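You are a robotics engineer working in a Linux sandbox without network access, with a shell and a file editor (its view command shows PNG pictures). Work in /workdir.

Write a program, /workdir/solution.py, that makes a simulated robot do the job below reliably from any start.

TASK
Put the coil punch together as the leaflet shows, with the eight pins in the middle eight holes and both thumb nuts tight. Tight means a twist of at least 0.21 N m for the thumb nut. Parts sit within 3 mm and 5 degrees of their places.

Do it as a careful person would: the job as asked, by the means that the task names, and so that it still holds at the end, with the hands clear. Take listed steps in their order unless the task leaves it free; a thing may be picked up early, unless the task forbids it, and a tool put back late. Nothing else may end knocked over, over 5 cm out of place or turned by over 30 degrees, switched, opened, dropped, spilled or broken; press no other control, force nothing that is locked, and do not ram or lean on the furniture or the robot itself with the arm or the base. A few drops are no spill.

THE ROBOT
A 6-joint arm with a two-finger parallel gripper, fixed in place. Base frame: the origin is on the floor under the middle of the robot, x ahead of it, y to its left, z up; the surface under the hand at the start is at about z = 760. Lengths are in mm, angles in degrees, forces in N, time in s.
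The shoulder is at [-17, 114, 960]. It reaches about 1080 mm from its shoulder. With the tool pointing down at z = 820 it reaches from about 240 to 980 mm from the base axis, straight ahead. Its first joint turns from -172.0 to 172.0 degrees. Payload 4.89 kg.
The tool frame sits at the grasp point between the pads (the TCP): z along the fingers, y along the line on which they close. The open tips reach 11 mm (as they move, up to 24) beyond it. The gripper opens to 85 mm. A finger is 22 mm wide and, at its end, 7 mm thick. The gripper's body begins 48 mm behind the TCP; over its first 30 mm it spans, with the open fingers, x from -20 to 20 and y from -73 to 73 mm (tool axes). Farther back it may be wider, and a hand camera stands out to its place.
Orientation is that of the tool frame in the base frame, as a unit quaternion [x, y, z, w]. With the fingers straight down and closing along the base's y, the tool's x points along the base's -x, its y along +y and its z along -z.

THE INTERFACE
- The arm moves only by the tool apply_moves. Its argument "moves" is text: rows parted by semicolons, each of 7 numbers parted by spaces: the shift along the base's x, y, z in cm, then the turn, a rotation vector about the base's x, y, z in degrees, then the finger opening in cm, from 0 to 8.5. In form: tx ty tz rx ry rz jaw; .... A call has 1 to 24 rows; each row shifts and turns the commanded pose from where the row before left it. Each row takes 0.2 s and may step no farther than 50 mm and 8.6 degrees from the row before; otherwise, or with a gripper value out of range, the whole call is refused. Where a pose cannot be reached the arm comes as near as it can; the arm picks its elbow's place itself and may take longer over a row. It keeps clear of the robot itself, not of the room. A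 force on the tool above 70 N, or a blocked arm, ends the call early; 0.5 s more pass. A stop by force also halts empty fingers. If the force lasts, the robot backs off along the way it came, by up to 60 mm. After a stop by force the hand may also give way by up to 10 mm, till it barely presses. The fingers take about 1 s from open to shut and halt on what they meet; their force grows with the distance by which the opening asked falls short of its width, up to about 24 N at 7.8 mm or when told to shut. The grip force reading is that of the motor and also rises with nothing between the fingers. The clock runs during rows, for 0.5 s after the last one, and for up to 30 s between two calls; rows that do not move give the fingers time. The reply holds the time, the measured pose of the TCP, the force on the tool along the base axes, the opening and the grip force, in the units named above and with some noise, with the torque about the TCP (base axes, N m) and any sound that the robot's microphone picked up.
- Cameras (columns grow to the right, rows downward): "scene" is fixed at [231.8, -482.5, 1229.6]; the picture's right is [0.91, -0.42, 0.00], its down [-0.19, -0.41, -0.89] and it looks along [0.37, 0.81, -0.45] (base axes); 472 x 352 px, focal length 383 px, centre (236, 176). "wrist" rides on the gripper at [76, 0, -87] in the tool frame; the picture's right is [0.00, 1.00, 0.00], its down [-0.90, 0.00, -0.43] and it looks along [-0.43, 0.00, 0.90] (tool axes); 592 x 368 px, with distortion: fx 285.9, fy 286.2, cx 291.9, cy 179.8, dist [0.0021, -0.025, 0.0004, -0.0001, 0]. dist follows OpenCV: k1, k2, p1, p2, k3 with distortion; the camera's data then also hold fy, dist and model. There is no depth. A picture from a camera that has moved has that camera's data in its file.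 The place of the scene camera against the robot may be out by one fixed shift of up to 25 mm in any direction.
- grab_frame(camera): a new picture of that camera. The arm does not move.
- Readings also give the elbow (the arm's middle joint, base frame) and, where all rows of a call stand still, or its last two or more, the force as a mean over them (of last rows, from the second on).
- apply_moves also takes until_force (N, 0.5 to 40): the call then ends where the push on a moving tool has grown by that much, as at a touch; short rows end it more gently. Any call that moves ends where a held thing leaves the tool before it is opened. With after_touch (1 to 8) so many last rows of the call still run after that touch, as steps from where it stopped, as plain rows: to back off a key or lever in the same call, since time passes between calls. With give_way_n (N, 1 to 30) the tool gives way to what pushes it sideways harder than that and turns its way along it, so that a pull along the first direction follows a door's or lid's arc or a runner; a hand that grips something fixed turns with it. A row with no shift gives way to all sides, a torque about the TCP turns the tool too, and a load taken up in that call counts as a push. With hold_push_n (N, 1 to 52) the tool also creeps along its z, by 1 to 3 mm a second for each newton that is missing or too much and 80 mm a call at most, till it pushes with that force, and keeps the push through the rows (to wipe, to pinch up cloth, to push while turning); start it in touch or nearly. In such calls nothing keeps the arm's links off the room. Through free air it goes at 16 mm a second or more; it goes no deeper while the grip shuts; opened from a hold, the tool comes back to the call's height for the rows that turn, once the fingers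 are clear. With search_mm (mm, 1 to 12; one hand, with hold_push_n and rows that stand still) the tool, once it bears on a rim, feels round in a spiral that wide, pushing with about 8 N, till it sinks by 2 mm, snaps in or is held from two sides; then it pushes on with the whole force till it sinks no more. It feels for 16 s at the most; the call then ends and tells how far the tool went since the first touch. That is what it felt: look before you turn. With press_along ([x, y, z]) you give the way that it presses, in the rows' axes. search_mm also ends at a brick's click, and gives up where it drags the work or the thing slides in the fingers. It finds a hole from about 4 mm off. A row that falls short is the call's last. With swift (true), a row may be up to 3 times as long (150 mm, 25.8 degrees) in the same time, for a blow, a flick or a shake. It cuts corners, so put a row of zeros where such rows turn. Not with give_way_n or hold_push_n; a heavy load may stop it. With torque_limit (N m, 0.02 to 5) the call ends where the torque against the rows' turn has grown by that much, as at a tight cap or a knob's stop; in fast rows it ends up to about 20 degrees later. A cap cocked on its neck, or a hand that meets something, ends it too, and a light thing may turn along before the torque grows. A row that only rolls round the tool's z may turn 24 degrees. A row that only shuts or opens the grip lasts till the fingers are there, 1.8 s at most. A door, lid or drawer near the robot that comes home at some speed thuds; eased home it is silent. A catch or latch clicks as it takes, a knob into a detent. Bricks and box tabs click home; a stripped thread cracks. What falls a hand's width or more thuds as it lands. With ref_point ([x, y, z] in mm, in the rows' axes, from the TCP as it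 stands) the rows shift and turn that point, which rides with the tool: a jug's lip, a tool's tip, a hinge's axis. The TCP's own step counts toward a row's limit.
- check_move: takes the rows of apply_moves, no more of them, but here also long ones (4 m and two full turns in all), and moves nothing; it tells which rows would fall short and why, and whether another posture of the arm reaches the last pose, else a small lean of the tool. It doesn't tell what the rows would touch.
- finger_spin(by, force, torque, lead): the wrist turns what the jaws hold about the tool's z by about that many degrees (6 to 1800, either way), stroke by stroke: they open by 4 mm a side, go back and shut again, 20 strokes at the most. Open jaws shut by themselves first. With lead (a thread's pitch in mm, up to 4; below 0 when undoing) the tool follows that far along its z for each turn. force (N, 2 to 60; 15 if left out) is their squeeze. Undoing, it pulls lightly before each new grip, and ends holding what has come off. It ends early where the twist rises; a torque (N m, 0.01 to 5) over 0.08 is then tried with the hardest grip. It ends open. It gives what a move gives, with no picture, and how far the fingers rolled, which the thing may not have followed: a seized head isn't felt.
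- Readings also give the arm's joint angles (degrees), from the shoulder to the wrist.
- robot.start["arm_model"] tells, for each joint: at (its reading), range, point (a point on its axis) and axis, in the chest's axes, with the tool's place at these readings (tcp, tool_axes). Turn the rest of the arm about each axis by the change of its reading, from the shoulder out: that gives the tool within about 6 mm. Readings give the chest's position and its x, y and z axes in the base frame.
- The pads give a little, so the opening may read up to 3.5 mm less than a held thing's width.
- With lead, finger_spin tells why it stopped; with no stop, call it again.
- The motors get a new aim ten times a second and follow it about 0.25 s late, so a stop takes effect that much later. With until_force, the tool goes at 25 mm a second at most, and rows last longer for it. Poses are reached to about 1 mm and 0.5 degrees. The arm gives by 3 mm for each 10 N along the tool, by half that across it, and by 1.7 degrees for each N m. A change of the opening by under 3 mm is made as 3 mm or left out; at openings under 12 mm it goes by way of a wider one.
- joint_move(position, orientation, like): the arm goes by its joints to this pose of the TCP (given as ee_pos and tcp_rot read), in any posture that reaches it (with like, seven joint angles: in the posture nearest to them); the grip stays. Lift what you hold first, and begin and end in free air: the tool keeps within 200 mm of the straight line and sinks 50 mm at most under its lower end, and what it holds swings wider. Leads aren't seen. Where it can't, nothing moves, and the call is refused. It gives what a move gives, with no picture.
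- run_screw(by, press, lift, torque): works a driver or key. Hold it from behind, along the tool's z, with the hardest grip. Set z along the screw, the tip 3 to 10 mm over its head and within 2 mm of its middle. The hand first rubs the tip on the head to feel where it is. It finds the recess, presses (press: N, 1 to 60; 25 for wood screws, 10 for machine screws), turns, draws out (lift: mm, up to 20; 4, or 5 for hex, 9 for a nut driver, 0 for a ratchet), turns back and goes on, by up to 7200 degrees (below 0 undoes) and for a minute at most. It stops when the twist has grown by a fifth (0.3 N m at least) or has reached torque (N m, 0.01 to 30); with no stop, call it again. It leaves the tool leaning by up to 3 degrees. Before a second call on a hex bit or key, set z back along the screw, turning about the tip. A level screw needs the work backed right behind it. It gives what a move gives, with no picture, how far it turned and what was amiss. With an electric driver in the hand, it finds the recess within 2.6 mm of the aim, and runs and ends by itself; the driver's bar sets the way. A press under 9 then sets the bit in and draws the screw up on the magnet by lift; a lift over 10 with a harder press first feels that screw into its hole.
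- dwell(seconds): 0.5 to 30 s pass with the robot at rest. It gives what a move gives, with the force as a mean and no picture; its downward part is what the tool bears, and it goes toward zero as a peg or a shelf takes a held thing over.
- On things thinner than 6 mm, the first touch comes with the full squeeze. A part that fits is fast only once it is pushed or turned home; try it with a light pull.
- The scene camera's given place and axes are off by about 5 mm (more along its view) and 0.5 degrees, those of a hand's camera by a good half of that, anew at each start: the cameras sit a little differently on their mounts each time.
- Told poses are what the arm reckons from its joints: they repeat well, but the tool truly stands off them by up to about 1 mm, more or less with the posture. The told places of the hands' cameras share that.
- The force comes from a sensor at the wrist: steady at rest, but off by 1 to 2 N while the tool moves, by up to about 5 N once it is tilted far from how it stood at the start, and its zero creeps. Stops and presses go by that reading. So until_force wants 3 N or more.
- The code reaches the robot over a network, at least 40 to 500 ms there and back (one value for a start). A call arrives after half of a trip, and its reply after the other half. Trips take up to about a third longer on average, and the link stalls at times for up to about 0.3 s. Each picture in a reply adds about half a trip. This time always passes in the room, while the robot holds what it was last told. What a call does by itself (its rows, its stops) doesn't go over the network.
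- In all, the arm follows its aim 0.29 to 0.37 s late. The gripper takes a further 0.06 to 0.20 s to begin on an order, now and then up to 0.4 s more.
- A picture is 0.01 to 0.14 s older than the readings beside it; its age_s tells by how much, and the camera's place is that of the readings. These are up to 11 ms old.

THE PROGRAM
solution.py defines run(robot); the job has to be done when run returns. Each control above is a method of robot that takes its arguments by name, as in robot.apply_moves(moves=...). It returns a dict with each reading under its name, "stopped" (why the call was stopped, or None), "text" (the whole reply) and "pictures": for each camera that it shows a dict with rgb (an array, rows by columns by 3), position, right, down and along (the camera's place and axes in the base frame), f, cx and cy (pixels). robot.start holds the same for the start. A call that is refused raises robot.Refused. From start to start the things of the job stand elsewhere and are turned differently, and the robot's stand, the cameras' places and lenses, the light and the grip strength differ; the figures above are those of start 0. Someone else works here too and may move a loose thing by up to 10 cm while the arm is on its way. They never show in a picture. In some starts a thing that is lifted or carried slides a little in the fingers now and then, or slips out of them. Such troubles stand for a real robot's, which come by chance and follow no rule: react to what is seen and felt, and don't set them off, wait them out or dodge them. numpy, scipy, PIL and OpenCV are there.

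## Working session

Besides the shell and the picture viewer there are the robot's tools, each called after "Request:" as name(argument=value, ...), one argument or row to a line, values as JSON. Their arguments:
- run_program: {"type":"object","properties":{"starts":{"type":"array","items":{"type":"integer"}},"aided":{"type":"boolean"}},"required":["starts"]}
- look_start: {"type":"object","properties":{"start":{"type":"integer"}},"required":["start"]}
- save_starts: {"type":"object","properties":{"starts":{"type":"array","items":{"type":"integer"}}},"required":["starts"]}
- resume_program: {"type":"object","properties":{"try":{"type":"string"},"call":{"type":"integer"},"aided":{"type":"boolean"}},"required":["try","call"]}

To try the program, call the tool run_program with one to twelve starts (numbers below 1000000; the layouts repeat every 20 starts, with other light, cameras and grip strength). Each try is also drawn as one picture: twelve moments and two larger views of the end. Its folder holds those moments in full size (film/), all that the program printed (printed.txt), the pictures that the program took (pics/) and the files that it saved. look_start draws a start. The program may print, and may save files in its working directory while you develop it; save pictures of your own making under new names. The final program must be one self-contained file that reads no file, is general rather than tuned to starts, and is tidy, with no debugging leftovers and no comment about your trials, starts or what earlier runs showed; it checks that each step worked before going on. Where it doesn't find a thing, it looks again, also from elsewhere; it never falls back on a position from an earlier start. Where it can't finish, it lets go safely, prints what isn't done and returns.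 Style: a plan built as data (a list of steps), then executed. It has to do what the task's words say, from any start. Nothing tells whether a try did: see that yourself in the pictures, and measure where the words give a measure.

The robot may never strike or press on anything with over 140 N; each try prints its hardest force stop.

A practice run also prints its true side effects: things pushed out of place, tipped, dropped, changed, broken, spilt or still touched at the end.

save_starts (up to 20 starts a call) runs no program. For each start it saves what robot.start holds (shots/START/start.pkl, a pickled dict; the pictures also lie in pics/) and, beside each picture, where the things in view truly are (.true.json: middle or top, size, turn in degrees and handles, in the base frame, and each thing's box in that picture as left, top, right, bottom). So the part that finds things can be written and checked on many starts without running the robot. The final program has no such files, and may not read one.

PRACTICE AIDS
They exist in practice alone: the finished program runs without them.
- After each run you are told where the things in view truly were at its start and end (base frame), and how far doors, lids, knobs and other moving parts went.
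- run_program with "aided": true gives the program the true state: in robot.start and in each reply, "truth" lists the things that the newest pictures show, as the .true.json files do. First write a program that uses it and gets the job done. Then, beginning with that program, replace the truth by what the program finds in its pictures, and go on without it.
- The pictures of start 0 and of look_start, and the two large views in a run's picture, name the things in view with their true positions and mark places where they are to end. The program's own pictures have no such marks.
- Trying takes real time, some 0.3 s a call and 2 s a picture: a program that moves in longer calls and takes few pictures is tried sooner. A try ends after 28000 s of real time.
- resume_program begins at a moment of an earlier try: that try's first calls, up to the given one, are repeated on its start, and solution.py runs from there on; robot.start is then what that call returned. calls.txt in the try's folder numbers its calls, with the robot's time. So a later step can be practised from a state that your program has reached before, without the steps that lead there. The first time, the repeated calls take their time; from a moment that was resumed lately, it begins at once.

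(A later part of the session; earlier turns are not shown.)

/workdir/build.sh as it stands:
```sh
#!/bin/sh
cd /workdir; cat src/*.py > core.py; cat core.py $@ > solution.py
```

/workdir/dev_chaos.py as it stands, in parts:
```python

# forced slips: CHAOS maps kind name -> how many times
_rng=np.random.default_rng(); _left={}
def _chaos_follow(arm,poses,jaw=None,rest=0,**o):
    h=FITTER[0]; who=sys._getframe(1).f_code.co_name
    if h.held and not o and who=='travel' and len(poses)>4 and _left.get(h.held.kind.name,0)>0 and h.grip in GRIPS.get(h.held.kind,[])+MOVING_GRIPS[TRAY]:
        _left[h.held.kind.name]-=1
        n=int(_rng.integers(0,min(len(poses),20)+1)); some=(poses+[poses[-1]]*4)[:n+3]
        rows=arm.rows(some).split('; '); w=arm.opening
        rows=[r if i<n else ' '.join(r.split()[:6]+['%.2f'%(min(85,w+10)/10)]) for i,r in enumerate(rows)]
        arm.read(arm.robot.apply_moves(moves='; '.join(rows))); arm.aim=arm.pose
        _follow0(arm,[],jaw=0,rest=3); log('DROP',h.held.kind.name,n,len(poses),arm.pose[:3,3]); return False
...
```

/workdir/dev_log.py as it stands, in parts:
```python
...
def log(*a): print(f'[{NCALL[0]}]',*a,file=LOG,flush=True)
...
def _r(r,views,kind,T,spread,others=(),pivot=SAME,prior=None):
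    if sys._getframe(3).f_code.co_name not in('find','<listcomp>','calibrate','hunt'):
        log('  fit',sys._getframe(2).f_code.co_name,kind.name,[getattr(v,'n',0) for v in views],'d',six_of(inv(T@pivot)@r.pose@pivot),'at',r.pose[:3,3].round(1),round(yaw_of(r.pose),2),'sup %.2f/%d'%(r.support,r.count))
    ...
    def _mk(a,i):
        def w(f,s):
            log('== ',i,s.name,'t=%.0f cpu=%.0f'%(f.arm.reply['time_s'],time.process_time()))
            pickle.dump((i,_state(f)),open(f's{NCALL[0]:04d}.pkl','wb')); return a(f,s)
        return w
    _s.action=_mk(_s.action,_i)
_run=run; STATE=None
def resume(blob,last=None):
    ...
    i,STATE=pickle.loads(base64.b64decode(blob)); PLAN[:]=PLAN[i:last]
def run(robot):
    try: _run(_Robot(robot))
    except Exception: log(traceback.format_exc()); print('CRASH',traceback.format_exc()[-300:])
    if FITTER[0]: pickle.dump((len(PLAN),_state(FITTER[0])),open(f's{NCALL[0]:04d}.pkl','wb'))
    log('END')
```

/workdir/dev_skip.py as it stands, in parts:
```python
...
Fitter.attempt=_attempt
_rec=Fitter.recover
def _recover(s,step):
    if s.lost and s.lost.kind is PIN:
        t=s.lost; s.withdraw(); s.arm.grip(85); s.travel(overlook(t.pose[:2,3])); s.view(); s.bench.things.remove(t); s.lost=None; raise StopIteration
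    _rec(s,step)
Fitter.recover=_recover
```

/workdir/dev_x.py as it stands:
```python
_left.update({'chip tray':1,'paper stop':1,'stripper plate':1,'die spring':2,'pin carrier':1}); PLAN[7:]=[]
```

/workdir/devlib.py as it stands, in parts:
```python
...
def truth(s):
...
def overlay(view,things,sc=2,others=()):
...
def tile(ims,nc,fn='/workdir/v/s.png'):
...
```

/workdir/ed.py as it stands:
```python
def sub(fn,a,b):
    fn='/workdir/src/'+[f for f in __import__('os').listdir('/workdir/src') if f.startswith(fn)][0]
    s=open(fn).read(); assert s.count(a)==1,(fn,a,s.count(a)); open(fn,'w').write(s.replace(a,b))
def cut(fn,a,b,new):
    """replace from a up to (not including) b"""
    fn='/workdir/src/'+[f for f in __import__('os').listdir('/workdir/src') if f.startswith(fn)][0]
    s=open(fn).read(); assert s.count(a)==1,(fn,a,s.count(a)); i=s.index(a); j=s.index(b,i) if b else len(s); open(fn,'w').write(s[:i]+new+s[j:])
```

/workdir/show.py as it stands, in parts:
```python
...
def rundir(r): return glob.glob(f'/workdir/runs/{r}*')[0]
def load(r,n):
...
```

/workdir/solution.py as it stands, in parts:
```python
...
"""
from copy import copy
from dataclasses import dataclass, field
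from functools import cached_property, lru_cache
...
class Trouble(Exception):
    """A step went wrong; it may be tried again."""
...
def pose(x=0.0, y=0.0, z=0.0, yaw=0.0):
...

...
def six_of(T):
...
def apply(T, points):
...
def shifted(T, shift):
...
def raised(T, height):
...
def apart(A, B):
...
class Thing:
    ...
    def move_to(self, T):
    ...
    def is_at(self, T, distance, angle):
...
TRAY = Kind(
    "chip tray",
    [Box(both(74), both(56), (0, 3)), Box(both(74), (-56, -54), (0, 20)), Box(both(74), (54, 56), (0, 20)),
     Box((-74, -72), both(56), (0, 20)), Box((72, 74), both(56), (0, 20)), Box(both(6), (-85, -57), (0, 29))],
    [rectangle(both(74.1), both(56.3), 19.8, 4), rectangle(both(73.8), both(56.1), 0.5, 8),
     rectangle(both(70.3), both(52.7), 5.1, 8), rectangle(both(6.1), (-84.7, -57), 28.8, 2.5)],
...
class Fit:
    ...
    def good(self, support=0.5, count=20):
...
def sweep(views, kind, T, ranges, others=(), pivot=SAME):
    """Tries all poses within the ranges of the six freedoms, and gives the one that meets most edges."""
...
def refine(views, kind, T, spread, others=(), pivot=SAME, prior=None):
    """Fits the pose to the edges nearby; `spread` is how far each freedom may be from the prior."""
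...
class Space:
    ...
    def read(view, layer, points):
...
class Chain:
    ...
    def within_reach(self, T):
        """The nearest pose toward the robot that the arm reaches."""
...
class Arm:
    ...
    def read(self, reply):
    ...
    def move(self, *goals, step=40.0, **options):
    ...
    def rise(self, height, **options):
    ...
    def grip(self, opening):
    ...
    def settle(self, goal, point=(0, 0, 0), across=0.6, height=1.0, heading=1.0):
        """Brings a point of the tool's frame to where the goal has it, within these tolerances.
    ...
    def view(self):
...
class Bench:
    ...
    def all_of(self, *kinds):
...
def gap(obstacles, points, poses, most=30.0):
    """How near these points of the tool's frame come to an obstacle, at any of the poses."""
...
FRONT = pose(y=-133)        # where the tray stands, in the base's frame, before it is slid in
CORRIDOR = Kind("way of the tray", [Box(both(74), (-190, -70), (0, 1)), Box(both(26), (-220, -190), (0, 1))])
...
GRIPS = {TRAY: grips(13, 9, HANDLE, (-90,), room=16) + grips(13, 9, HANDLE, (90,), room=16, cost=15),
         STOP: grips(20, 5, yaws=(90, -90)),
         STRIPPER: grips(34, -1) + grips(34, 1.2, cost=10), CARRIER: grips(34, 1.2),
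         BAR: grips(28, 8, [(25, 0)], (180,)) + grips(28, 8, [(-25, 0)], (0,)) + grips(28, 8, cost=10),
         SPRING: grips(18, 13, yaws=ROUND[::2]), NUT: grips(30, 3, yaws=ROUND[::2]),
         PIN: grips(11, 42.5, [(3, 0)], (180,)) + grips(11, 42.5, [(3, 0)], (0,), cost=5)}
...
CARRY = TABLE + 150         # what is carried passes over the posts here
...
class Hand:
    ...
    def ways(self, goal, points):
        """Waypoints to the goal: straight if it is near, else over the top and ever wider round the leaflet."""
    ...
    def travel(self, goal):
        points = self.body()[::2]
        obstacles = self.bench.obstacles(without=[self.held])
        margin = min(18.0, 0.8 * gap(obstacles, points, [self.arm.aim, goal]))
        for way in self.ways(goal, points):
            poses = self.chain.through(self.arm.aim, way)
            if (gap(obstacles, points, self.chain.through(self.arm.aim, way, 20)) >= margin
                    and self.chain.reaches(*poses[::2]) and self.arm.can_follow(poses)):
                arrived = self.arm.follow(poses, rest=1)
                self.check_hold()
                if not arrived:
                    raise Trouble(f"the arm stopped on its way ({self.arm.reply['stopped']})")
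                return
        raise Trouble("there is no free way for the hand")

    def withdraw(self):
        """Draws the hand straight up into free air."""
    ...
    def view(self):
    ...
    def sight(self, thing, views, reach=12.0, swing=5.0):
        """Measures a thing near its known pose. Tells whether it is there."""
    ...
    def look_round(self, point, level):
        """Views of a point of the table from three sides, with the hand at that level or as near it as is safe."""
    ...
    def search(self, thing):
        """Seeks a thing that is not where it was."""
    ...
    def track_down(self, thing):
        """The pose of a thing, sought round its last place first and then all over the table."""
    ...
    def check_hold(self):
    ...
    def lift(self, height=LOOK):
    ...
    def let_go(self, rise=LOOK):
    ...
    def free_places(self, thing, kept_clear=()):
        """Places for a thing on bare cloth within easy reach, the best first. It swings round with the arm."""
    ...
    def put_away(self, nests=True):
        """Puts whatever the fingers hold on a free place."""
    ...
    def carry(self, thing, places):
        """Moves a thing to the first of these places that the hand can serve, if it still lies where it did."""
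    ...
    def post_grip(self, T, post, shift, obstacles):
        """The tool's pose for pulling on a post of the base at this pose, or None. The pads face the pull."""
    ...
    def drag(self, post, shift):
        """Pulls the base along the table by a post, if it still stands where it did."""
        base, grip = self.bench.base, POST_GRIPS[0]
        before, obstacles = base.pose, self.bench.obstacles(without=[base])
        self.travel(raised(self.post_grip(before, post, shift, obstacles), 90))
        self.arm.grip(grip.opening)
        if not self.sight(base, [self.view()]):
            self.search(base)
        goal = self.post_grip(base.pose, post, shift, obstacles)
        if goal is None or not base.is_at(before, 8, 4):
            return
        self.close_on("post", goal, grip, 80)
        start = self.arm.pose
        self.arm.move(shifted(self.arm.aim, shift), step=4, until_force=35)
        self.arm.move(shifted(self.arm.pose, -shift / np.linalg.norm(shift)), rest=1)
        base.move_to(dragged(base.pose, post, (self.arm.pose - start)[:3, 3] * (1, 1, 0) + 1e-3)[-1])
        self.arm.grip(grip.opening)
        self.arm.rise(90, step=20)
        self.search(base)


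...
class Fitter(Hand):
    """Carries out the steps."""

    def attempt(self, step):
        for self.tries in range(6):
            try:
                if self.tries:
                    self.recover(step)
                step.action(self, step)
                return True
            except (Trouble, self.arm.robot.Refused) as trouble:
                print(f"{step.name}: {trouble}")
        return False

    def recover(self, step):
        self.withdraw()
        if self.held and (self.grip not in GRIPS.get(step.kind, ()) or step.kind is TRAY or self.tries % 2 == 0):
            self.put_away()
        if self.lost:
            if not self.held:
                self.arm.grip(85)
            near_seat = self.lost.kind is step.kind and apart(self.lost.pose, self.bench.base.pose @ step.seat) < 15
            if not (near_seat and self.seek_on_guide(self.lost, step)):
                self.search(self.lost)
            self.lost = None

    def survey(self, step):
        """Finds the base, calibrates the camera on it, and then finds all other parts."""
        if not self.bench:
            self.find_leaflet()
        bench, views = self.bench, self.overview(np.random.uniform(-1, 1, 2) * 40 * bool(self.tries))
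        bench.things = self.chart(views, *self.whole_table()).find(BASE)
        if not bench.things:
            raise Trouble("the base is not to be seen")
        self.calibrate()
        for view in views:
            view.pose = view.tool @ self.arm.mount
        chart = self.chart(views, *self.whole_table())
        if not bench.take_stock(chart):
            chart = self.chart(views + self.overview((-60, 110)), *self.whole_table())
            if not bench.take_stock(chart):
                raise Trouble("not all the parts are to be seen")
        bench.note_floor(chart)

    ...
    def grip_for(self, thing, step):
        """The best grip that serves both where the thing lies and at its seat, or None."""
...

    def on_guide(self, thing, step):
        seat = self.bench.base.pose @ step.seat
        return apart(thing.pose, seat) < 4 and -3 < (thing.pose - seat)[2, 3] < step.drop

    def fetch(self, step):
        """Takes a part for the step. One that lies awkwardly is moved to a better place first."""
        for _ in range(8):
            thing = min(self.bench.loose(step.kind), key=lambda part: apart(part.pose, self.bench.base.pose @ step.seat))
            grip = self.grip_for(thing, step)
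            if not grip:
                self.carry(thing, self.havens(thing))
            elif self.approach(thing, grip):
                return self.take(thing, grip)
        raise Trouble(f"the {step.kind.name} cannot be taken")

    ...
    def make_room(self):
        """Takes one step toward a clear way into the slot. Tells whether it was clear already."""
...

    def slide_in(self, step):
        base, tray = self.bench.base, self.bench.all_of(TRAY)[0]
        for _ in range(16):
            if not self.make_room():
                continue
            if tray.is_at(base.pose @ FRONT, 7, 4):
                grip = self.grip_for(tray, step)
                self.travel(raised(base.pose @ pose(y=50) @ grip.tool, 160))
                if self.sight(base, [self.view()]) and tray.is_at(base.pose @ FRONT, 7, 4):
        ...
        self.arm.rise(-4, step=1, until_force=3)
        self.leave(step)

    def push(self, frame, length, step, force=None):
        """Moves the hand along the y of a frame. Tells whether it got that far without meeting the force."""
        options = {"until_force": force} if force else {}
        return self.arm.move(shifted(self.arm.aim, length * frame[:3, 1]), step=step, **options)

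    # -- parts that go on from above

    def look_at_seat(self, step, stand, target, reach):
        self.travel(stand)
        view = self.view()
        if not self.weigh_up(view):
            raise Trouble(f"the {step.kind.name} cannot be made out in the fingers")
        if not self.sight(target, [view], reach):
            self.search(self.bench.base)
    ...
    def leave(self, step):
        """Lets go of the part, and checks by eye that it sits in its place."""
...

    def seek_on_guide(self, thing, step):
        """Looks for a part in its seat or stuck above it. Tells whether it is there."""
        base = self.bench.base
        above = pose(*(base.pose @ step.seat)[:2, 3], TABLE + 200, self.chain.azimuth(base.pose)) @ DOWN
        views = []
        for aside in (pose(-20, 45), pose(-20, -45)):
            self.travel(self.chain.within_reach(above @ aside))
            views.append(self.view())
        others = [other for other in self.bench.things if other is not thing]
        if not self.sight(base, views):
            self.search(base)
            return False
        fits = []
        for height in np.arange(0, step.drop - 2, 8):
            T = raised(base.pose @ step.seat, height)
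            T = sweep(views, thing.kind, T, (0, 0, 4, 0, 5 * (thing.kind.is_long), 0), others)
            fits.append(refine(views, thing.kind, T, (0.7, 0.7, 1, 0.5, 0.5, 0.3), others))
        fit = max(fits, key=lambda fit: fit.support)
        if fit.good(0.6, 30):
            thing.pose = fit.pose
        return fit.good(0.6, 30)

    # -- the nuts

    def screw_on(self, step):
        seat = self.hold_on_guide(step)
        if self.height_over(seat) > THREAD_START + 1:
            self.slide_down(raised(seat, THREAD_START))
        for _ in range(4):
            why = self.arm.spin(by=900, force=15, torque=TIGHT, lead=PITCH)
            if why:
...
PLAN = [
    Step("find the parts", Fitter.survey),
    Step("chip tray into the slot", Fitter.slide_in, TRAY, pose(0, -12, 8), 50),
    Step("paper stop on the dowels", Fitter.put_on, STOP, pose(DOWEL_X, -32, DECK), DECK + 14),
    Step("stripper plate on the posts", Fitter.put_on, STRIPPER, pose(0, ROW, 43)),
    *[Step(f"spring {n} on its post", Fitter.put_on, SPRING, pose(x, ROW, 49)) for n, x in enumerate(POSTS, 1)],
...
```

```bash
cd /workdir && python - <<'E'
from ed import *
cut('h','    def attempt(self, step):','    def survey(self','''    def attempt(self, step):
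        """Carries out a step, and puts things right after each trouble. Tells whether it is done."""
        for self.tries in range(7):
            try:
                if self.tries:
                    self.recover(step)
                step.action(self, step)
                return True
            except Exception as trouble:
                print(f"{step.name}: {trouble}")
        return False

    def recover(self, step):
        """Draws back. A part that has given trouble twice is put down and looked at afresh; a lost one is sought."""
        self.withdraw()
        if self.lost and not self.held:
            self.arm.grip(85)
            if not (self.lost.kind is step.kind and self.seek_on_guide(self.lost, step)):
                self.search(self.lost)
            self.lost = None
        if self.held and (self.grip not in GRIPS.get(step.kind, ()) or step.kind is TRAY or self.tries % 2 == 0):
            thing = self.held
            self.put_away()
            self.search(thing)

    def retire(self):
        """Leaves the hand empty and clear of everything."""
        with suppress(Exception):
            self.withdraw()
            if self.held:
                self.put_away()
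        if self.held:
            self.arm.rise(-300, step=3, until_force=4)
            self.let_go()
        self.arm.move(self.chain.within_reach(raised(self.arm.aim, max(0.0, CARRY + 60 - self.arm.aim[2, 3]))),
                      until_force=30)

''')
cut('h','    def on_guide(self','    def fetch(self','''    def on_guide(self, thing, step):
        """Whether a part is in the slot, on its post or in its hole, if only part of the way."""
        x, y, z, *swing = six_of(inv(self.bench.base.pose @ step.seat) @ thing.pose)
        if step.kind is TRAY:
            return abs(x) < 8 and -110 < y < 5 and abs(z) < 10 and np.linalg.norm(swing) < 12
        return np.hypot(x, y) < 4 and -3 < z < step.drop and abs(thing.pose[2, 2]) > 0.96

''')
cut('h','    def slide_in(self, step):','    def push(self','''    def bring_before_slot(self, tray, step):
        base = self.bench.base
        for _ in range(16):
            if not self.make_room():
                continue
            if not tray.is_at(base.pose @ FRONT, 7, 4):
                self.carry(tray, [base.pose @ FRONT] + self.free_places(tray, [Thing(CORRIDOR, base.pose)]))
                continue
            self.travel(raised(base.pose @ pose(y=50) @ self.grip_for(tray, step).tool, 160))
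            if self.sight(base, [self.view()]) and tray.is_at(base.pose @ FRONT, 7, 4):
                return
            self.search(base)
        raise Trouble("the tray cannot be brought before the slot")

    def enter_slot(self, step):
        """Lifts the held tray to the slot and pushes its front edge in."""
        self.lift(10)
        for side, height in ((0, 2), (0, 3.5), (0.8, 2), (-0.8, 2), (0, 0.7)):
            track = self.bench.base.pose @ pose(side, 0, step.seat[2, 3] + height)
            self.arm.settle(track @ pose(y=-126) @ inv(self.hold), apply(self.hold, (0, 56, 0)), 0.25, 0.4, 0.15)
            if self.push_to(-106, 1.5, 5):
                return
            self.push_to(-133, 4, 30)
        self.arm.rise(-14, step=1, until_force=3)
        self.let_go()
        raise Trouble("the tray does not enter the slot")

    def slide_in(self, step):
        tray = self.bench.all_of(TRAY)[0]
        if not self.on_guide(tray, step):
            self.bring_before_slot(tray, step)
        self.fetch(step)
        if self.on_guide(tray, step):
            depth = (inv(self.bench.base.pose) @ tray.pose)[1, 3]
            self.arm.move(self.bench.base.pose @ pose(0, depth, step.seat[2, 3] + 1) @ inv(self.hold), step=2)
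        else:
            self.enter_slot(step)
        self.push_to(step.seat[1, 3] - 4, 4, 10)
        self.push_to(step.seat[1, 3] + 4, 1, 4)
        self.arm.rise(-4, step=1, until_force=3)
        self.leave(step)

''')
cut('h','    def push(self','    # -- parts that go on','''    def push_to(self, depth, step, force):
        """Moves the held tray along the slot to that y of the base. Tells whether it got there without that force."""
        base = self.bench.base.pose
        length = depth - (inv(base) @ self.arm.aim @ self.hold)[1, 3]
        arrived = self.arm.move(shifted(self.arm.aim, length * base[:3, 1]), step=step, until_force=force)
        self.check_hold()
        return arrived

''')
cut('h','    def seek_on_guide(self','    # -- the nuts','''    def seek_on_guide(self, thing, step):
        """Looks for a part that was lost near its seat, in the seat or on the way into it. Tells whether it is there."""
        base, kind = self.bench.base, step.kind
        if apart(thing.pose, base.pose @ step.seat) > (115 if kind is TRAY else 15):
            return False
        views = self.look_round((base.pose @ step.seat @ pose(y=-70 * (kind is TRAY)))[:2, 3], CARRY + 50)
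        if not self.sight(base, views):
            base.move_to(self.track_down(base))
            return False
        if kind is TRAY:
            stations, slack = [pose(y=-out) for out in range(0, 112, 8)], (0, 4, 3, 3, 0, 0)
        else:
            stations, slack = [pose(z=up) for up in np.arange(0, step.drop - 2, 8)], (0, 0, 4, 0, 5 * kind.is_long, 0)
        others = [other for other in self.bench.things if other is not thing]
        fits = [refine(views, kind, sweep(views, kind, base.pose @ step.seat @ station, slack, others),
                       (0.7, 0.7, 1, 0.5, 0.5, 0.3), others) for station in stations]
        fit = max(fits, key=lambda fit: fit.support)
        if fit.good(0.6, 30):
            thing.pose = fit.pose
        return fit.good(0.6, 30)

''')
cut('h','def run(robot):',None,'''def run(robot):
    fitter, remaining = Fitter(robot), list(PLAN)
    while remaining and fitter.attempt(remaining[0]):
        remaining.pop(0)
    fitter.retire()
    print("Not done: " + "; ".join(step.name for step in remaining) if remaining else "The coil punch is put together.")
''')
sub('a','from copy import copy\n','from contextlib import suppress\nfrom copy import copy\n')
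sub('g','''        for way in self.ways(goal, points):
''','''        for way in self.ways(goal, points) if gap(obstacles, points, [goal]) > 2.5 else ():
''')
sub('g','''        self.travel(raised(self.post_grip(before, post, shift, obstacles), 90))
        self.arm.grip(grip.opening)
''','''        goal = self.post_grip(before, post, shift, obstacles)
        if goal is None:
            raise Trouble("there is no room for the hand at the post")
        self.travel(raised(goal, 90))
        self.arm.grip(grip.opening)
''')
E
python - <<'E'
s=open('/workdir/dev_log.py').read()
s=s.replace("""open(f's{NCALL[0]:04d}.pkl','wb')); return a(f,s)""","""open(f's{NCALL[0]:04d}.pkl','wb'))
            try: return a(f,s)
            except Trouble: raise
            except Exception: log('Error',traceback.format_exc()); raise""")
s=s.replace("""_run=run; STATE=None""","""_rec=Fitter.recover
def _recover(f,s):
    try: return _rec(f,s)
    except Trouble: raise
    except Exception: log('Error',traceback.format_exc()); raise
Fitter.recover=_recover
_run=run; STATE=None""")
s=s.replace("('find','<listcomp>','calibrate','hunt')","('find','<listcomp>','calibrate','hunt','fit_freely')")
open('/workdir/dev_log.py','w').write(s)
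E
echo "_left.update({'paper stop':2,'stripper plate':1,'die spring':2,'pin carrier':1,'pressure bar':2,'thumb nut':3}); PLAN[8:15]=[]" > dev_x.py; ./build.sh dev_log.py dev_chaos.py dev_x.py && python -c "import ast;ast.parse(open('solution.py').read())"
```

```text
(no output)
```

Request:
run_program(
  starts=[42,46,43,47],
  aided=true,
)

```text
start 42: the program ran to its end; ended at 2085 s after 1024 calls; force stops 0; side effects: none; picture: runs/038_start42/film.png
truly, at the start (base frame, mm): punch base middle [728.0, 342.0, 823.0], turned -94.0 degrees; chip tray middle [846.0, 74.0, 775.0], turned -166.0 degrees; paper stop middle [493.0, -7.0, 770.0], turned -27.0 degrees; stripper plate middle [603.0, 684.0, 777.0], turned -122.0 degrees; pin carrier middle [658.0, 650.0, 780.0], turned -122.0 degrees; pressure bar middle [713.0, 616.0, 784.0], turned -122.0 degrees; punch pin middle [655.0, 146.0, 790.0], turned -89.0 degrees; punch pin middle [656.0, 116.0, 790.0], turned -89.0 degrees; punch pin middle [656.0, 86.0, 790.0], turned -89.0 degrees; punch pin middle [656.0, 56.0, 790.0], turned -89.0 degrees; punch pin middle [691.0, 146.0, 790.0], turned -89.0 degrees; punch pin middle [692.0, 116.0, 790.0], turned -89.0 degrees; punch pin middle [692.0, 86.0, 790.0], turned -89.0 degrees; punch pin middle [692.0, 56.0, 790.0], turned -89.0 degrees; die spring middle [568.0, 464.0, 772.0], turned 25.0 degrees; die spring middle [598.0, 379.0, 772.0], turned 83.0 degrees
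truly, at the end (base frame, mm): punch base middle [728.0, 342.0, 823.0], turned -94.0 degrees; chip tray middle [701.0, 343.0, 783.0], turned -94.0 degrees; paper stop middle [699.0, 406.0, 810.0], turned 86.0 degrees; stripper plate middle [752.0, 341.0, 806.0], turned -94.0 degrees; pin carrier middle [753.0, 340.0, 840.0], turned -94.0 degrees; pressure bar middle [681.0, 502.0, 770.0], turned -170.0 degrees; punch pin middle [655.0, 146.0, 790.0], turned -89.0 degrees; punch pin middle [656.0, 116.0, 790.0], turned -89.0 degrees; punch pin middle [656.0, 86.0, 790.0], turned -89.0 degrees; punch pin middle [656.0, 56.0, 790.0], turned -89.0 degrees; punch pin middle [756.0, 385.0, 831.0], turned 133.0 degrees; punch pin middle [692.0, 116.0, 790.0], turned -89.0 degrees; punch pin middle [692.0, 86.0, 790.0], turned -89.0 degrees; punch pin middle [692.0, 56.0, 790.0], turned -89.0 degrees; die spring middle [758.0, 439.0, 821.0], turned -42.0 degrees; die spring middle [745.0, 242.0, 821.0], turned 94.0 degrees
paper stop on the dowels: the paper stop has slipped out of the fingers
paper stop on the dowels: the paper stop has slipped out of the fingers
stripper plate on the posts: the stripper plate has slipped out of the fingers
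spring 1 on its post: the die spring has slipped out of the fingers
spring 1 on its post: the die spring has slipped out of the fingers
pin carrier on the springs: the pin carrier has slipped out of the fingers
pressure bar on the posts: the pressure bar has slipped out of the fingers
pressure bar on the posts: the pressure bar is not to be found
pressure bar on the posts: the pressure bar is not to be found
pressure bar on the posts: the pressure bar is not to be found
pressure bar on the posts: the pressure bar is not to be found
pressure bar on the posts: the pressure bar is not to be found
pressure bar on the posts: the pressure bar has slipped out of the fingers
Not done: pressure bar on the posts; thumb nut 1 tight; thumb nut 2 tight

start 46: the program ran to its end; ended at 577 s after 263 calls; force stops 0; side effects: none; picture: runs/038_start46/film.png
truly, at the start (base frame, mm): punch base middle [721.0, 270.0, 823.0], turned -85.0 degrees; chip tray middle [1043.0, 63.0, 775.0], turned 10.0 degrees; paper stop middle [665.0, -159.0, 770.0], turned 94.0 degrees; stripper plate middle [623.0, 588.0, 777.0], turned -91.0 degrees; pin carrier middle [688.0, 587.0, 780.0], turned -91.0 degrees; pressure bar middle [753.0, 587.0, 784.0], turned -91.0 degrees; punch pin middle [836.0, 129.0, 790.0], turned -92.0 degrees; punch pin middle [834.0, 99.0, 790.0], turned -92.0 degrees; punch pin middle [833.0, 69.0, 790.0], turned -92.0 degrees; punch pin middle [832.0, 39.0, 790.0], turned -92.0 degrees; punch pin middle [872.0, 128.0, 790.0], turned -92.0 degrees; punch pin middle [870.0, 98.0, 790.0], turned -92.0 degrees; punch pin middle [869.0, 68.0, 790.0], turned -92.0 degrees; punch pin middle [868.0, 38.0, 790.0], turned -92.0 degrees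; die spring middle [886.0, -66.0, 772.0], turned 131.0 degrees; die spring middle [871.0, 361.0, 772.0], turned -127.0 degrees
truly, at the end (base frame, mm): punch base middle [721.0, 270.0, 823.0], turned -85.0 degrees; chip tray middle [695.0, 266.0, 783.0], turned -85.0 degrees; paper stop middle [789.0, 125.0, 770.0], turned -116.0 degrees; stripper plate middle [623.0, 588.0, 777.0], turned -91.0 degrees; pin carrier middle [688.0, 587.0, 780.0], turned -91.0 degrees; pressure bar middle [753.0, 587.0, 784.0], turned -91.0 degrees; punch pin middle [836.0, 129.0, 790.0], turned -92.0 degrees; punch pin middle [834.0, 99.0, 790.0], turned -92.0 degrees; punch pin middle [833.0, 69.0, 790.0], turned -92.0 degrees; punch pin middle [832.0, 39.0, 790.0], turned -92.0 degrees; punch pin middle [872.0, 128.0, 790.0], turned -92.0 degrees; punch pin middle [870.0, 98.0, 790.0], turned -92.0 degrees; punch pin middle [869.0, 68.0, 790.0], turned -92.0 degrees; punch pin middle [868.0, 38.0, 790.0], turned -92.0 degrees; die spring middle [886.0, -66.0, 772.0], turned 131.0 degrees; die spring middle [871.0, 361.0, 772.0], turned -127.0 degrees
paper stop on the dowels: the paper stop has slipped out of the fingers
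paper stop on the dowels: the paper stop has slipped out of the fingers
paper stop on the dowels: there is no grip for the paper stop
paper stop on the dowels: there is no grip for the paper stop
paper stop on the dowels: there is no grip for the paper stop
paper stop on the dowels: there is no grip for the paper stop
paper stop on the dowels: there is no grip for the paper stop
Not done: paper stop on the dowels; stripper plate on the posts; spring 1 on its post; spring 2 on its post; pin carrier on the springs; pin 1 in its hole; pressure bar on the posts; thumb nut 1 tight; thumb nut 2 tight

start 43: the program ran to its end; ended at 2136 s after 1327 calls; force stops 0; side effects: none; picture: runs/038_start43/film.png
truly, at the start (base frame, mm): punch base middle [583.0, 167.0, 823.0], turned 166.0 degrees; chip tray middle [868.0, -67.0, 775.0], turned -102.0 degrees; paper stop middle [372.0, 74.0, 770.0], turned 176.0 degrees; stripper plate middle [537.0, 463.0, 777.0], turned -124.0 degrees; pin carrier middle [591.0, 426.0, 780.0], turned -124.0 degrees; pressure bar middle [775.0, 328.0, 770.0], turned -91.0 degrees; punch pin middle [632.0, -44.0, 790.0], turned -95.0 degrees; punch pin middle [630.0, -74.0, 790.0], turned -95.0 degrees; punch pin middle [627.0, -104.0, 790.0], turned -95.0 degrees; punch pin middle [625.0, -134.0, 790.0], turned -95.0 degrees; punch pin middle [668.0, -47.0, 790.0], turned -95.0 degrees; punch pin middle [665.0, -77.0, 790.0], turned -95.0 degrees; punch pin middle [663.0, -107.0, 790.0], turned -95.0 degrees; punch pin middle [661.0, -137.0, 790.0], turned -95.0 degrees; die spring middle [670.0, 12.0, 772.0], turned -37.0 degrees; die spring middle [758.0, 164.0, 772.0], turned 26.0 degrees
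truly, at the end (base frame, mm): punch base middle [496.0, 92.0, 823.0], turned -163.0 degrees; chip tray middle [488.0, 117.0, 783.0], turned -163.0 degrees; paper stop middle [546.0, 141.0, 810.0], turned -163.0 degrees; stripper plate middle [504.0, 68.0, 806.0], turned -163.0 degrees; pin carrier middle [591.0, 426.0, 780.0], turned -124.0 degrees; pressure bar middle [775.0, 328.0, 770.0], turned -91.0 degrees; punch pin middle [632.0, -44.0, 790.0], turned -95.0 degrees; punch pin middle [630.0, -74.0, 790.0], turned -95.0 degrees; punch pin middle [627.0, -104.0, 790.0], turned -95.0 degrees; punch pin middle [625.0, -134.0, 790.0], turned -95.0 degrees; punch pin middle [668.0, -47.0, 790.0], turned -95.0 degrees; punch pin middle [665.0, -77.0, 790.0], turned -95.0 degrees; punch pin middle [663.0, -107.0, 790.0], turned -95.0 degrees; punch pin middle [661.0, -137.0, 790.0], turned -95.0 degrees; die spring middle [720.0, 80.0, 768.0], turned -143.0 degrees; die spring middle [758.0, 164.0, 772.0], turned 26.0 degrees
paper stop on the dowels: the paper stop has slipped out of the fingers
stripper plate on the posts: the stripper plate has slipped out of the fingers
spring 1 on its post: the die spring has slipped out of the fingers
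spring 1 on its post: the die spring cannot be taken
spring 1 on its post: the die spring cannot be taken
spring 1 on its post: the die spring cannot be taken
spring 1 on its post: the die spring cannot be taken
spring 1 on its post: the die spring cannot be taken
spring 1 on its post: the die spring cannot be taken
Not done: spring 1 on its post; spring 2 on its post; pin carrier on the springs; pin 1 in its hole; pressure bar on the posts; thumb nut 1 tight; thumb nut 2 tight

start 47: the program ran to its end; ended at 2097 s after 896 calls; force stops 1, the hardest at 70 N; side effects: none; picture: runs/038_start47/film.png
truly, at the start (base frame, mm): punch base middle [424.0, 305.0, 823.0], turned -66.0 degrees; chip tray middle [674.0, 231.0, 775.0], turned 168.0 degrees; paper stop middle [598.0, -258.0, 770.0], turned -61.0 degrees; stripper plate middle [593.0, 543.0, 777.0], turned -81.0 degrees; pin carrier middle [657.0, 553.0, 780.0], turned -81.0 degrees; pressure bar middle [721.0, 563.0, 784.0], turned -81.0 degrees; punch pin middle [626.0, 23.0, 790.0], turned -81.0 degrees; punch pin middle [631.0, -7.0, 790.0], turned -81.0 degrees; punch pin middle [636.0, -37.0, 790.0], turned -81.0 degrees; punch pin middle [640.0, -66.0, 790.0], turned -81.0 degrees; punch pin middle [661.0, 28.0, 790.0], turned -81.0 degrees; punch pin middle [666.0, -1.0, 790.0], turned -81.0 degrees; punch pin middle [671.0, -31.0, 790.0], turned -81.0 degrees; punch pin middle [676.0, -60.0, 790.0], turned -81.0 degrees; die spring middle [733.0, 6.0, 772.0], turned -172.0 degrees; die spring middle [549.0, 63.0, 772.0], turned 125.0 degrees
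truly, at the end (base frame, mm): punch base middle [532.0, 270.0, 823.0], turned -38.0 degrees; chip tray middle [516.0, 249.0, 783.0], turned -38.0 degrees; paper stop middle [463.0, 284.0, 810.0], turned 141.0 degrees; stripper plate middle [547.0, 290.0, 806.0], turned -38.0 degrees; pin carrier middle [521.0, 310.0, 826.0], turned -54.0 degrees; pressure bar middle [721.0, 563.0, 784.0], turned -81.0 degrees; punch pin middle [626.0, 23.0, 790.0], turned -81.0 degrees; punch pin middle [631.0, -7.0, 790.0], turned -81.0 degrees; punch pin middle [636.0, -37.0, 790.0], turned -81.0 degrees; punch pin middle [640.0, -66.0, 790.0], turned -81.0 degrees; punch pin middle [661.0, 28.0, 790.0], turned -81.0 degrees; punch pin middle [666.0, -1.0, 790.0], turned -81.0 degrees; punch pin middle [671.0, -31.0, 790.0], turned -81.0 degrees; punch pin middle [676.0, -60.0, 790.0], turned -81.0 degrees; die spring middle [624.0, 229.0, 821.0], turned -169.0 degrees; die spring middle [470.0, 350.0, 821.0], turned 165.0 degrees
paper stop on the dowels: the paper stop has slipped out of the fingers
paper stop on the dowels: the paper stop has slipped out of the fingers
stripper plate on the posts: the stripper plate has slipped out of the fingers
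spring 1 on its post: the die spring has slipped out of the fingers
spring 1 on its post: the die spring has slipped out of the fingers
pin carrier on the springs: the pin carrier has slipped out of the fingers
pin carrier on the springs: the pin carrier is not to be found
pin carrier on the springs: the pin carrier is not to be found
pin carrier on the springs: the pin carrier is not to be found
pin carrier on the springs: the pin carrier is not to be found
pin carrier on the springs: the pin carrier is not to be found
pin carrier on the springs: the pin carrier is not to be found
Not done: pin carrier on the springs; pin 1 in its hole; pressure bar on the posts; thumb nut 1 tight; thumb nut 2 tight
```

```bash
cd /workdir && ./lg 038_start42 | grep -A9 "DROP pressure" | grep -v "settle\|check"| cut -c1-190 | head -12;  ./lg 038_start47 | grep -A8 "DROP pin carr" | grep -v "settle\|check"| cut -c1-190; ./lg 038_start47 | grep -B3 -A2 "70 N\|too great\|above" | cut -c1-150|head -12; ./lg 038_start43 | grep -A32 "DROP die" | grep -v "settle\|check\|move"| cut -c1-150; ls runs/038_start4[27]/h*
```

```text
[678] DROP pressure bar 5 10 [697.6 357.9 942.2]
[678] TROUBLE the pressure bar has slipped out of the fingers
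[689] HUNT pressure bar [106, 107, 108] [699. 462. 803.] t19 y76 0.89/600
[699] HUNT pressure bar [109, 110, 111] [685. 406. 824.] t19 y-104 0.56/577|[710. 463. 817.] t27 y83 0.35/611
[739] HUNT pressure bar [112, 113, 114, 115, 116, 117, 118, 119, 120, 121, 122, 123, 124, 125, 126, 127, 128, 129, 130, 131] 
[739] TROUBLE the pressure bar is not to be found
[750] HUNT pressure bar [132, 133, 134] [700. 462. 803.] t19 y-104 0.90/598
[760] HUNT pressure bar [135, 136, 137] [682. 402. 823.] t17 y-105 0.39/551
[800] HUNT pressure bar [138, 139, 140, 141, 142, 143, 144, 145, 146, 147, 148, 149, 150, 151, 152, 153, 154, 155, 156, 157] 
[800] TROUBLE the pressure bar is not to be found
--
[1023] DROP pressure bar 7 28 [703.6 442.9 964.]
[568] DROP pin carrier 10 12 [493.7 261.2 934.9]
[568] TROUBLE the pin carrier has slipped out of the fingers
[580] HUNT pin carrier [93, 94, 95] 
[620] HUNT pin carrier [96, 97, 98, 99, 100, 101, 102, 103, 104, 105, 106, 107, 108, 109, 110, 111, 112, 113, 114, 115] 
[620] TROUBLE the pin carrier is not to be found
[631] HUNT pin carrier [116, 117, 118] 
[671] HUNT pin carrier [119, 120, 121, 122, 123, 124, 125, 126, 127, 128, 129, 130, 131, 132, 133, 134, 135, 136, 137, 138] 
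[671] TROUBLE the pin carrier is not to be found
[682] HUNT pin carrier [139, 140, 141] [514. 303. 819.] t14 y123 0.37/683
[63] settle [-0.28 0.03 -0.43] [-0.16 0.32 -0.16]
[65] move 26 {6} OK z 86.3 F [0. -0.1 0.3] M [0. 0.01 0.] w 31.6
[66] move 4 {4} OK z 82.2 F [-0.3 0.1 0.3] M [-0.03 -0.04 -0.01] w 31.6
[68] move 38 {35} STOP row 13: the force on the tool passed its limit at 70 N (the readings a z 76.9 F [0.4 -0.8 0.2] M [-0.01 -0.11 -0.03] w 7.9
[85] fit measure punch base [22] d [0.34 -0.48 0.38 -0. 0. 0.14] at [448.3 296.6 760.4] -56.8 sup 0.95/173
[88] settle [0.03 -0.01 -0.05] [0. -0.32 -0.16]
[299] DROP die spring 10 16 [555.2 40.2 947.1]
[299] TROUBLE the die spring has slipped out of the fingers
[310] HUNT die spring [52, 53, 54] [608. 27. 776.] t26 y61 0.73/218
[320] HUNT die spring [55, 56, 57] [611. 26. 768.] t91 y32 0.77/225
[320] == 4 spring 1 on its post t=623 cpu=100
[325] fit measure die spring [58] d [-0.12 -0.05 -0.13 0. -0. 2.46] at [621.9 32.2 768.4] -148.9 sup 0.66/65
[325] take die spring w 25 tilt 90 tool tilt 0
[332] set_down [708. 39. 768.] tilt 90 tool tilt 0
[336] fit weigh_up die spring [59] d [0.05 -0.27 0.11 0.04 0.06 -0.] at [705.6 39. 839.5] 3.65 sup 0.56/43
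[336] fit weigh_up die spring [59] d [-0.02 -0.04 -0.34 0.14 -0.64 -0.] at [706. 37.4 837.5] 3.8 sup 0.62/45
[336] fit weigh_up die spring [59] d [-1.31 -0.23 0.59 0.06 0.18 -0.] at [705.6 39.5 840.1] 3.74 sup 0.63/43
[342] fit measure die spring [60] d [-0.14 -0.11 -0.08 -0. 0. -0.93] at [706.4 39.3 768.4] 2.56 sup 0.65/65
[346] fit measure die spring [61] d [0.57 -0.19 -0.14 -0. 0. 1.86] at [730.8 40.7 768.3] -175.58 sup 0.80/65
[346] take die spring w 17 tilt 90 tool tilt 0
[352] set_down [732. 41. 768.] tilt 90 tool tilt 0
[355] fit weigh_up die spring [62] d [-0.2 -0.51 -0.17 0. -0.19 0.] at [733. 39.8 839.6] -176.45 sup 0.55/22
[355] fit weigh_up die spring [62] d [-0.29 -0.18 -0.16 -0. -1.51 0.] at [733.6 40.2 837.4] -176.45 sup 0.58/24
[355] fit weigh_up die spring [62] d [0.04 -0.16 -0.4 -0. -1.48 0.] at [733.3 40.2 837.7] -176.45 sup 0.58/24
[361] fit measure die spring [63] d [1.1 -0.26 -0.18 -0. 0. 0.54] at [732.5 40.6 768.3] -175.97 sup 0.78/64
[365] fit measure die spring [64] d [0.16 -0.04 -0.17 -0. 0. 0.16] at [732.7 40.6 768.1] -175.81 sup 0.78/64
[365] take die spring w 17 tilt 90 tool tilt 0
runs/038_start42/h025.pkl
runs/038_start42/h028.pkl
runs/038_start42/h038.pkl
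runs/038_start42/h041.pkl
runs/038_start42/h054.pkl
runs/038_start42/h057.pkl
runs/038_start42/h067.pkl
runs/038_start42/h070.pkl
runs/038_start42/h077.pkl
runs/038_start42/h080.pkl
runs/038_start42/h093.pkl
runs/038_start42/h096.pkl
runs/038_start42/h106.pkl
runs/038_start42/h109.pkl
runs/038_start42/h112.pkl
runs/038_start42/h132.pkl
runs/038_start42/h135.pkl
runs/038_start42/h138.pkl
runs/038_start42/h158.pkl
runs/038_start42/h161.pkl
runs/038_start42/h164.pkl
runs/038_start42/h184.pkl
runs/038_start42/h187.pkl
runs/038_start42/h190.pkl
runs/038_start42/h210.pkl
runs/038_start42/h213.pkl
runs/038_start42/h216.pkl
runs/038_start42/h236.pkl
runs/038_start42/h239.pkl
runs/038_start47/h037.pkl
runs/038_start47/h040.pkl
runs/038_start47/h047.pkl
runs/038_start47/h050.pkl
runs/038_start47/h057.pkl
runs/038_start47/h060.pkl
runs/038_start47/h067.pkl
runs/038_start47/h070.pkl
runs/038_start47/h077.pkl
runs/038_start47/h080.pkl
runs/038_start47/h093.pkl
runs/038_start47/h096.pkl
runs/038_start47/h116.pkl
runs/038_start47/h119.pkl
runs/038_start47/h139.pkl
runs/038_start47/h142.pkl
runs/038_start47/h145.pkl
runs/038_start47/h165.pkl
runs/038_start47/h168.pkl
runs/038_start47/h171.pkl
runs/038_start47/h191.pkl
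runs/038_start47/h194.pkl
runs/038_start47/h214.pkl
runs/038_start47/h217.pkl
```

```bash
cd /workdir && ./lg 038_start47 | sed -n '/== 1 chip/,/== 2 paper/p' | grep -v "settle\|check"| cut -c1-150 | head -24; sed -n '68,70p' runs/038_start47/calls.txt | cut -c1-300; cat > t1.py <<'E'
from show import *
ims=[]
for r,n in (('038_start42',106),('038_start42',109),('038_start42',110),('038_start47',93),('038_start47',142),('038_start47',143)):
    v=load(r,n); ims.append(overlay(v,[],.8))
    tr=pickle.load(open(f'{rundir(r)}/v{n:03d}.pkl','rb')).get('truth')
    print(r,n,[ (x['centre'],x['tilt'],x['yaw']) for x in tr or [] if x['name']==('pressure bar' if '42' in r else 'pin carrier')])
tile(ims,3)
E
OMP_NUM_THREADS=1 python t1.py
```

```text
[36] == 1 chip tray into the slot t=63 cpu=32
[40] fit measure chip tray [15] d [-0.4 0.47 -0.21 -0. -0. 0.3] at [671. 217.8 759.8] 168.4 sup 0.85/144
[40] take chip tray w 13 tilt 0 tool tilt 0
[45] move 11 {6} OK z 37.1 F [-0.3 -0.2 0.3] M [0.04 -0.05 0.03] w 28.8
[46] move 4 {4} OK z 33.5 F [0. 0.1 0.3] M [-0.03 0.03 0.01] w 28.8
[48] move 6 {25} OK z 63.1 F [-0.1 0.2 -0.8] M [0. -0.01 0.] w 13.9
[49] set_down [400. 580. 760.] tilt 0 tool tilt 0
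[52] fit weigh_up chip tray [16] d [-0.68 -0.24 0.26 0.15 0.08 -0.14] at [400.3 582.2 830.1] -151.96 sup 0.78/128
[54] move 13 {6} OK z 39.5 F [-0.3 0.1 -0.2] M [0.01 -0.03 0.02] w 13.9
[55] move 12 {3} STOP row 9: F z 33.7 F [-0.5 0.5 0.6] M [-0.08 -0.04 0.] w 13.9
[58] fit measure chip tray [17] d [-0. -0.12 0.12 0. -0. 0.12] at [401. 579.9 760.1] -151.85 sup 0.79/143
[62] fit measure punch base [18] d [-0.1 -0.52 0.09 -0. 0. 0.18] at [423.9 304.8 760.1] -65.68 sup 0.95/197
[65] move 26 {6} OK z 86.3 F [0. -0.1 0.3] M [0. 0.01 0.] w 31.6
[66] move 4 {4} OK z 82.2 F [-0.3 0.1 0.3] M [-0.03 -0.04 -0.01] w 31.6
[68] move 38 {35} STOP row 13: the force on the tool passed its limit at 70 N (the readings a z 76.9 F [0.4 -0.8 0.2] M [-0.01 -0.11 -0.03] w 7.9
[85] fit measure punch base [22] d [0.34 -0.48 0.38 -0. 0. 0.14] at [448.3 296.6 760.4] -56.8 sup 0.95/173
[90] move 26 {6} OK z 86.4 F [-0.4 0.1 0.3] M [-0.02 -0.07 0.] w 31.6
[91] move 4 {4} OK z 82.2 F [-0.2 -0.2 0.1] M [0.02 -0.03 0.] w 31.6
[93] move 25 {35} STOP row 6: F z 79.5 F [9.1 2.8 0.] M [0.04 -0.18 -0.02] w 7.9
[110] fit measure punch base [26] d [-0. -0.05 0.21 -0. -0. 0.06] at [454.4 293.6 760.2] -54.74 sup 0.94/180
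[116] move 26 {6} OK z 86.3 F [0. -0.1 0.5] M [0.01 0.01 0.02] w 32.4
[117] move 4 {4} OK z 82.0 F [-0.3 0.1 0.2] M [-0.02 -0.04 0.02] w 32.4
[120] move 25 {35} OK z 76.7 F [-13.8 3.1 -3.8] M [0.12 0.14 0.07] w 7.9
[138] fit measure chip tray [30] d [-0.67 0.31 -0.48 -0. 0. -0.77] at [400.4 581.2 759.6] -151.9 sup 0.72/146
68 160.5 s apply_moves
69 161.9 s apply_moves
70 164.1 s apply_moves
038_start42 106 [([700.0, 463.0, 804.0], 18, -105.0)]
038_start42 109 [([700.0, 463.0, 804.0], 18, -105.0)]
038_start42 110 [([700.0, 463.0, 804.0], 18, -105.0)]
038_start47 93 [([521.0, 310.0, 826.0], 90, -54.0)]
038_start47 142 [([521.0, 310.0, 826.0], 90, -54.0)]
038_start47 143 [([521.0, 310.0, 826.0], 90, -54.0)]
```

View /workdir/v/s.png

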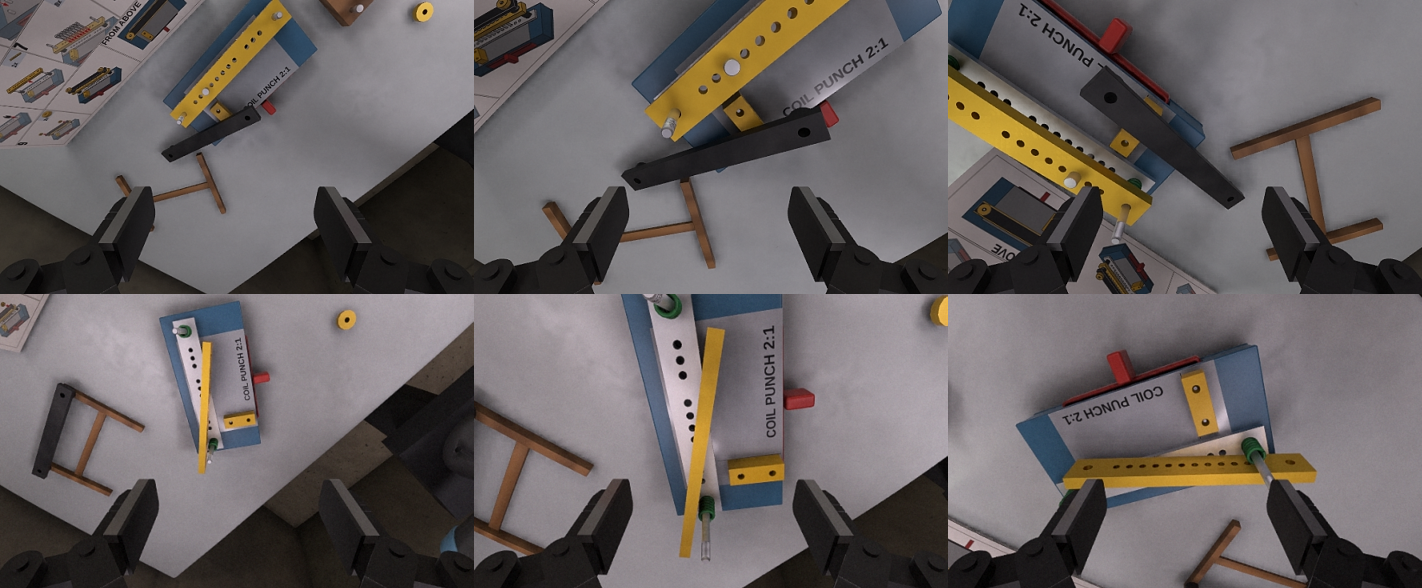

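```bash
cd /workdir && grep -h -B3 "{'until_force': 35}" runs/0[23]*/log.txt | grep "move" | grep -v "move 0\|: 6}" | sed 's/  */ /g' | cut -c1-190 | tail -42; ls runs/038_start47/pics | head -40 | tr '\n' ' '
```

```text
[43] move 5 {'until_force': 35} STOP None z 85.3 F [ 0.4 19.7 0.4] M [ 0.34 -0.07 0.09] w 8.1
[44] move 5 {'until_force': 35} STOP row 5: the held thing left the tool z 84.2 F [-0.1 0.2 0.4] M [-0.03 0.01 0.01] w 0.0
[45] move 5 {'until_force': 35} OK z 84.3 F [-0.1 0. 0.2] M [0.01 0. 0. ] w 0.0
[58] move 5 {'until_force': 35} OK z 84.3 F [ 0.4 -0.4 0.3] M [0.06 0.08 0. ] w 0.0
[59] move 5 {'until_force': 35} OK z 84.7 F [0.4 0. 0.2] M [0. 0.07 0. ] w 0.0
[60] move 5 {'until_force': 35} OK z 84.9 F [ 0.2 -0.3 0.4] M [ 0.05 0.05 -0.01] w 0.0
[73] move 5 {'until_force': 35} OK z 82.9 F [ 0.4 14.2 0.2] M [ 0.21 -0.17 0.11] w 8.1
[74] move 5 {'until_force': 35} STOP row 5: the held thing left the tool z 84.9 F [ 0. -0.5 -0.3] M [ 0.02 0.04 -0.01] w 0.0
[75] move 5 {'until_force': 35} OK z 85.3 F [0. 0. 0.7] M [-0.02 0.02 0. ] w 0.0
[88] move 5 {'until_force': 35} OK z 83.8 F [ -4.9 -20.7 0.6] M [-0.28 0.06 0.07] w 8.1
[89] move 5 {'until_force': 35} OK z 82.9 F [ -3.9 -20. 0.7] M [-0.31 0.12 0.16] w 8.1
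[90] move 5 {'until_force': 35} STOP row 3: the held thing left the tool z 84.8 F [ 0. -0.2 0.4] M [0.03 0. 0. ] w 0.0
[67] move 38 {'until_force': 35} OK z 77.7 F [ 9.6 11.1 -1.7] M [ 0.15 -0.17 0.03] w 7.9
[86] move 8 {'until_force': 35} OK z 77.8 F [ 1.5 -9.8 0.4] M [-0.19 0.01 0. ] w 8.1
[105] move 26 {'until_force': 35} OK z 78.6 F [14.7 1.4 0. ] M [ 0.06 -0.11 0.12] w 8.1
[67] move 38 {'until_force': 35} OK z 77.6 F [ 7.2 10.5 -1.5] M [ 0. -0.05 0.08] w 7.9
[73] move 15 {'until_force': 35} STOP row 12: F z 80.8 F [-8.2 4.4 2.2] M [0.1 0.24 0.02] w 8.1
[113] move 26 {'until_force': 35} STOP row 6: F z 79.3 F [-6. -5.2 0. ] M [-0.05 0.21 -0.01] w 8.1
[129] move 25 {'until_force': 35} STOP row 9: F z 79.7 F [-6.7 -0.9 0.3] M [0.05 0.08 0. ] w 8.1
[147] move 15 {'until_force': 35} OK z 77.7 F [17. 3.6 0. ] M [ 0.12 -0.15 0.08] w 8.1
[67] move 4 {'until_force': 4} OK z 82.0 F [-0.9 0.5 1.5] M [-0.07 -0.12 0. ] w 31.7
[70] move 38 {'until_force': 35} OK z 78.0 F [ 9. 8.2 -5.4] M [ 0.01 -0.13 0.09] w 7.9
[66] move 4 {'until_force': 4} OK z 82.2 F [-0.3 0.1 0.3] M [-0.03 -0.04 -0.01] w 31.6
[68] move 38 {'until_force': 35} STOP row 13: the force on the tool passed its limit at 70 N (the readings a z 76.9 F [ 0.4 -0.8 0.2] M [-0.01 -0.11 -0.03] w 7.9
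[91] move 4 {'until_force': 4} OK z 82.2 F [-0.2 -0.2 0.1] M [ 0.02 -0.03 0. ] w 31.6
[93] move 25 {'until_force': 35} STOP row 6: F z 79.5 F [9.1 2.8 0. ] M [ 0.04 -0.18 -0.02] w 7.9
[117] move 4 {'until_force': 4} OK z 82.0 F [-0.3 0.1 0.2] M [-0.02 -0.04 0.02] w 32.4
[120] move 25 {'until_force': 35} OK z 76.7 F [-13.8 3.1 -3.8] M [0.12 0.14 0.07] w 7.9
000_scene.json 000_scene.png 000_wrist.json 000_wrist.png 003_wrist.json 003_wrist.png 006_wrist.json 006_wrist.png 008_wrist.json 008_wrist.png 011_wrist.json 011_wrist.png 013_wrist.json 013_wrist.png 016_wrist.json 016_wrist.png 018_wrist.json 018_wrist.png 021_wrist.json 021_wrist.png 023_wrist.json 023_wrist.png 026_wrist.json 026_wrist.png 028_wrist.json 028_wrist.png 034_wrist.json 034_wrist.png 038_wrist.json 038_wrist.png 041_wrist.json 041_wrist.png 045_wrist.json 045_wrist.png 051_wrist.json 051_wrist.png 067_wrist.json 067_wrist.png 074_wrist.json 074_wrist.png 
```

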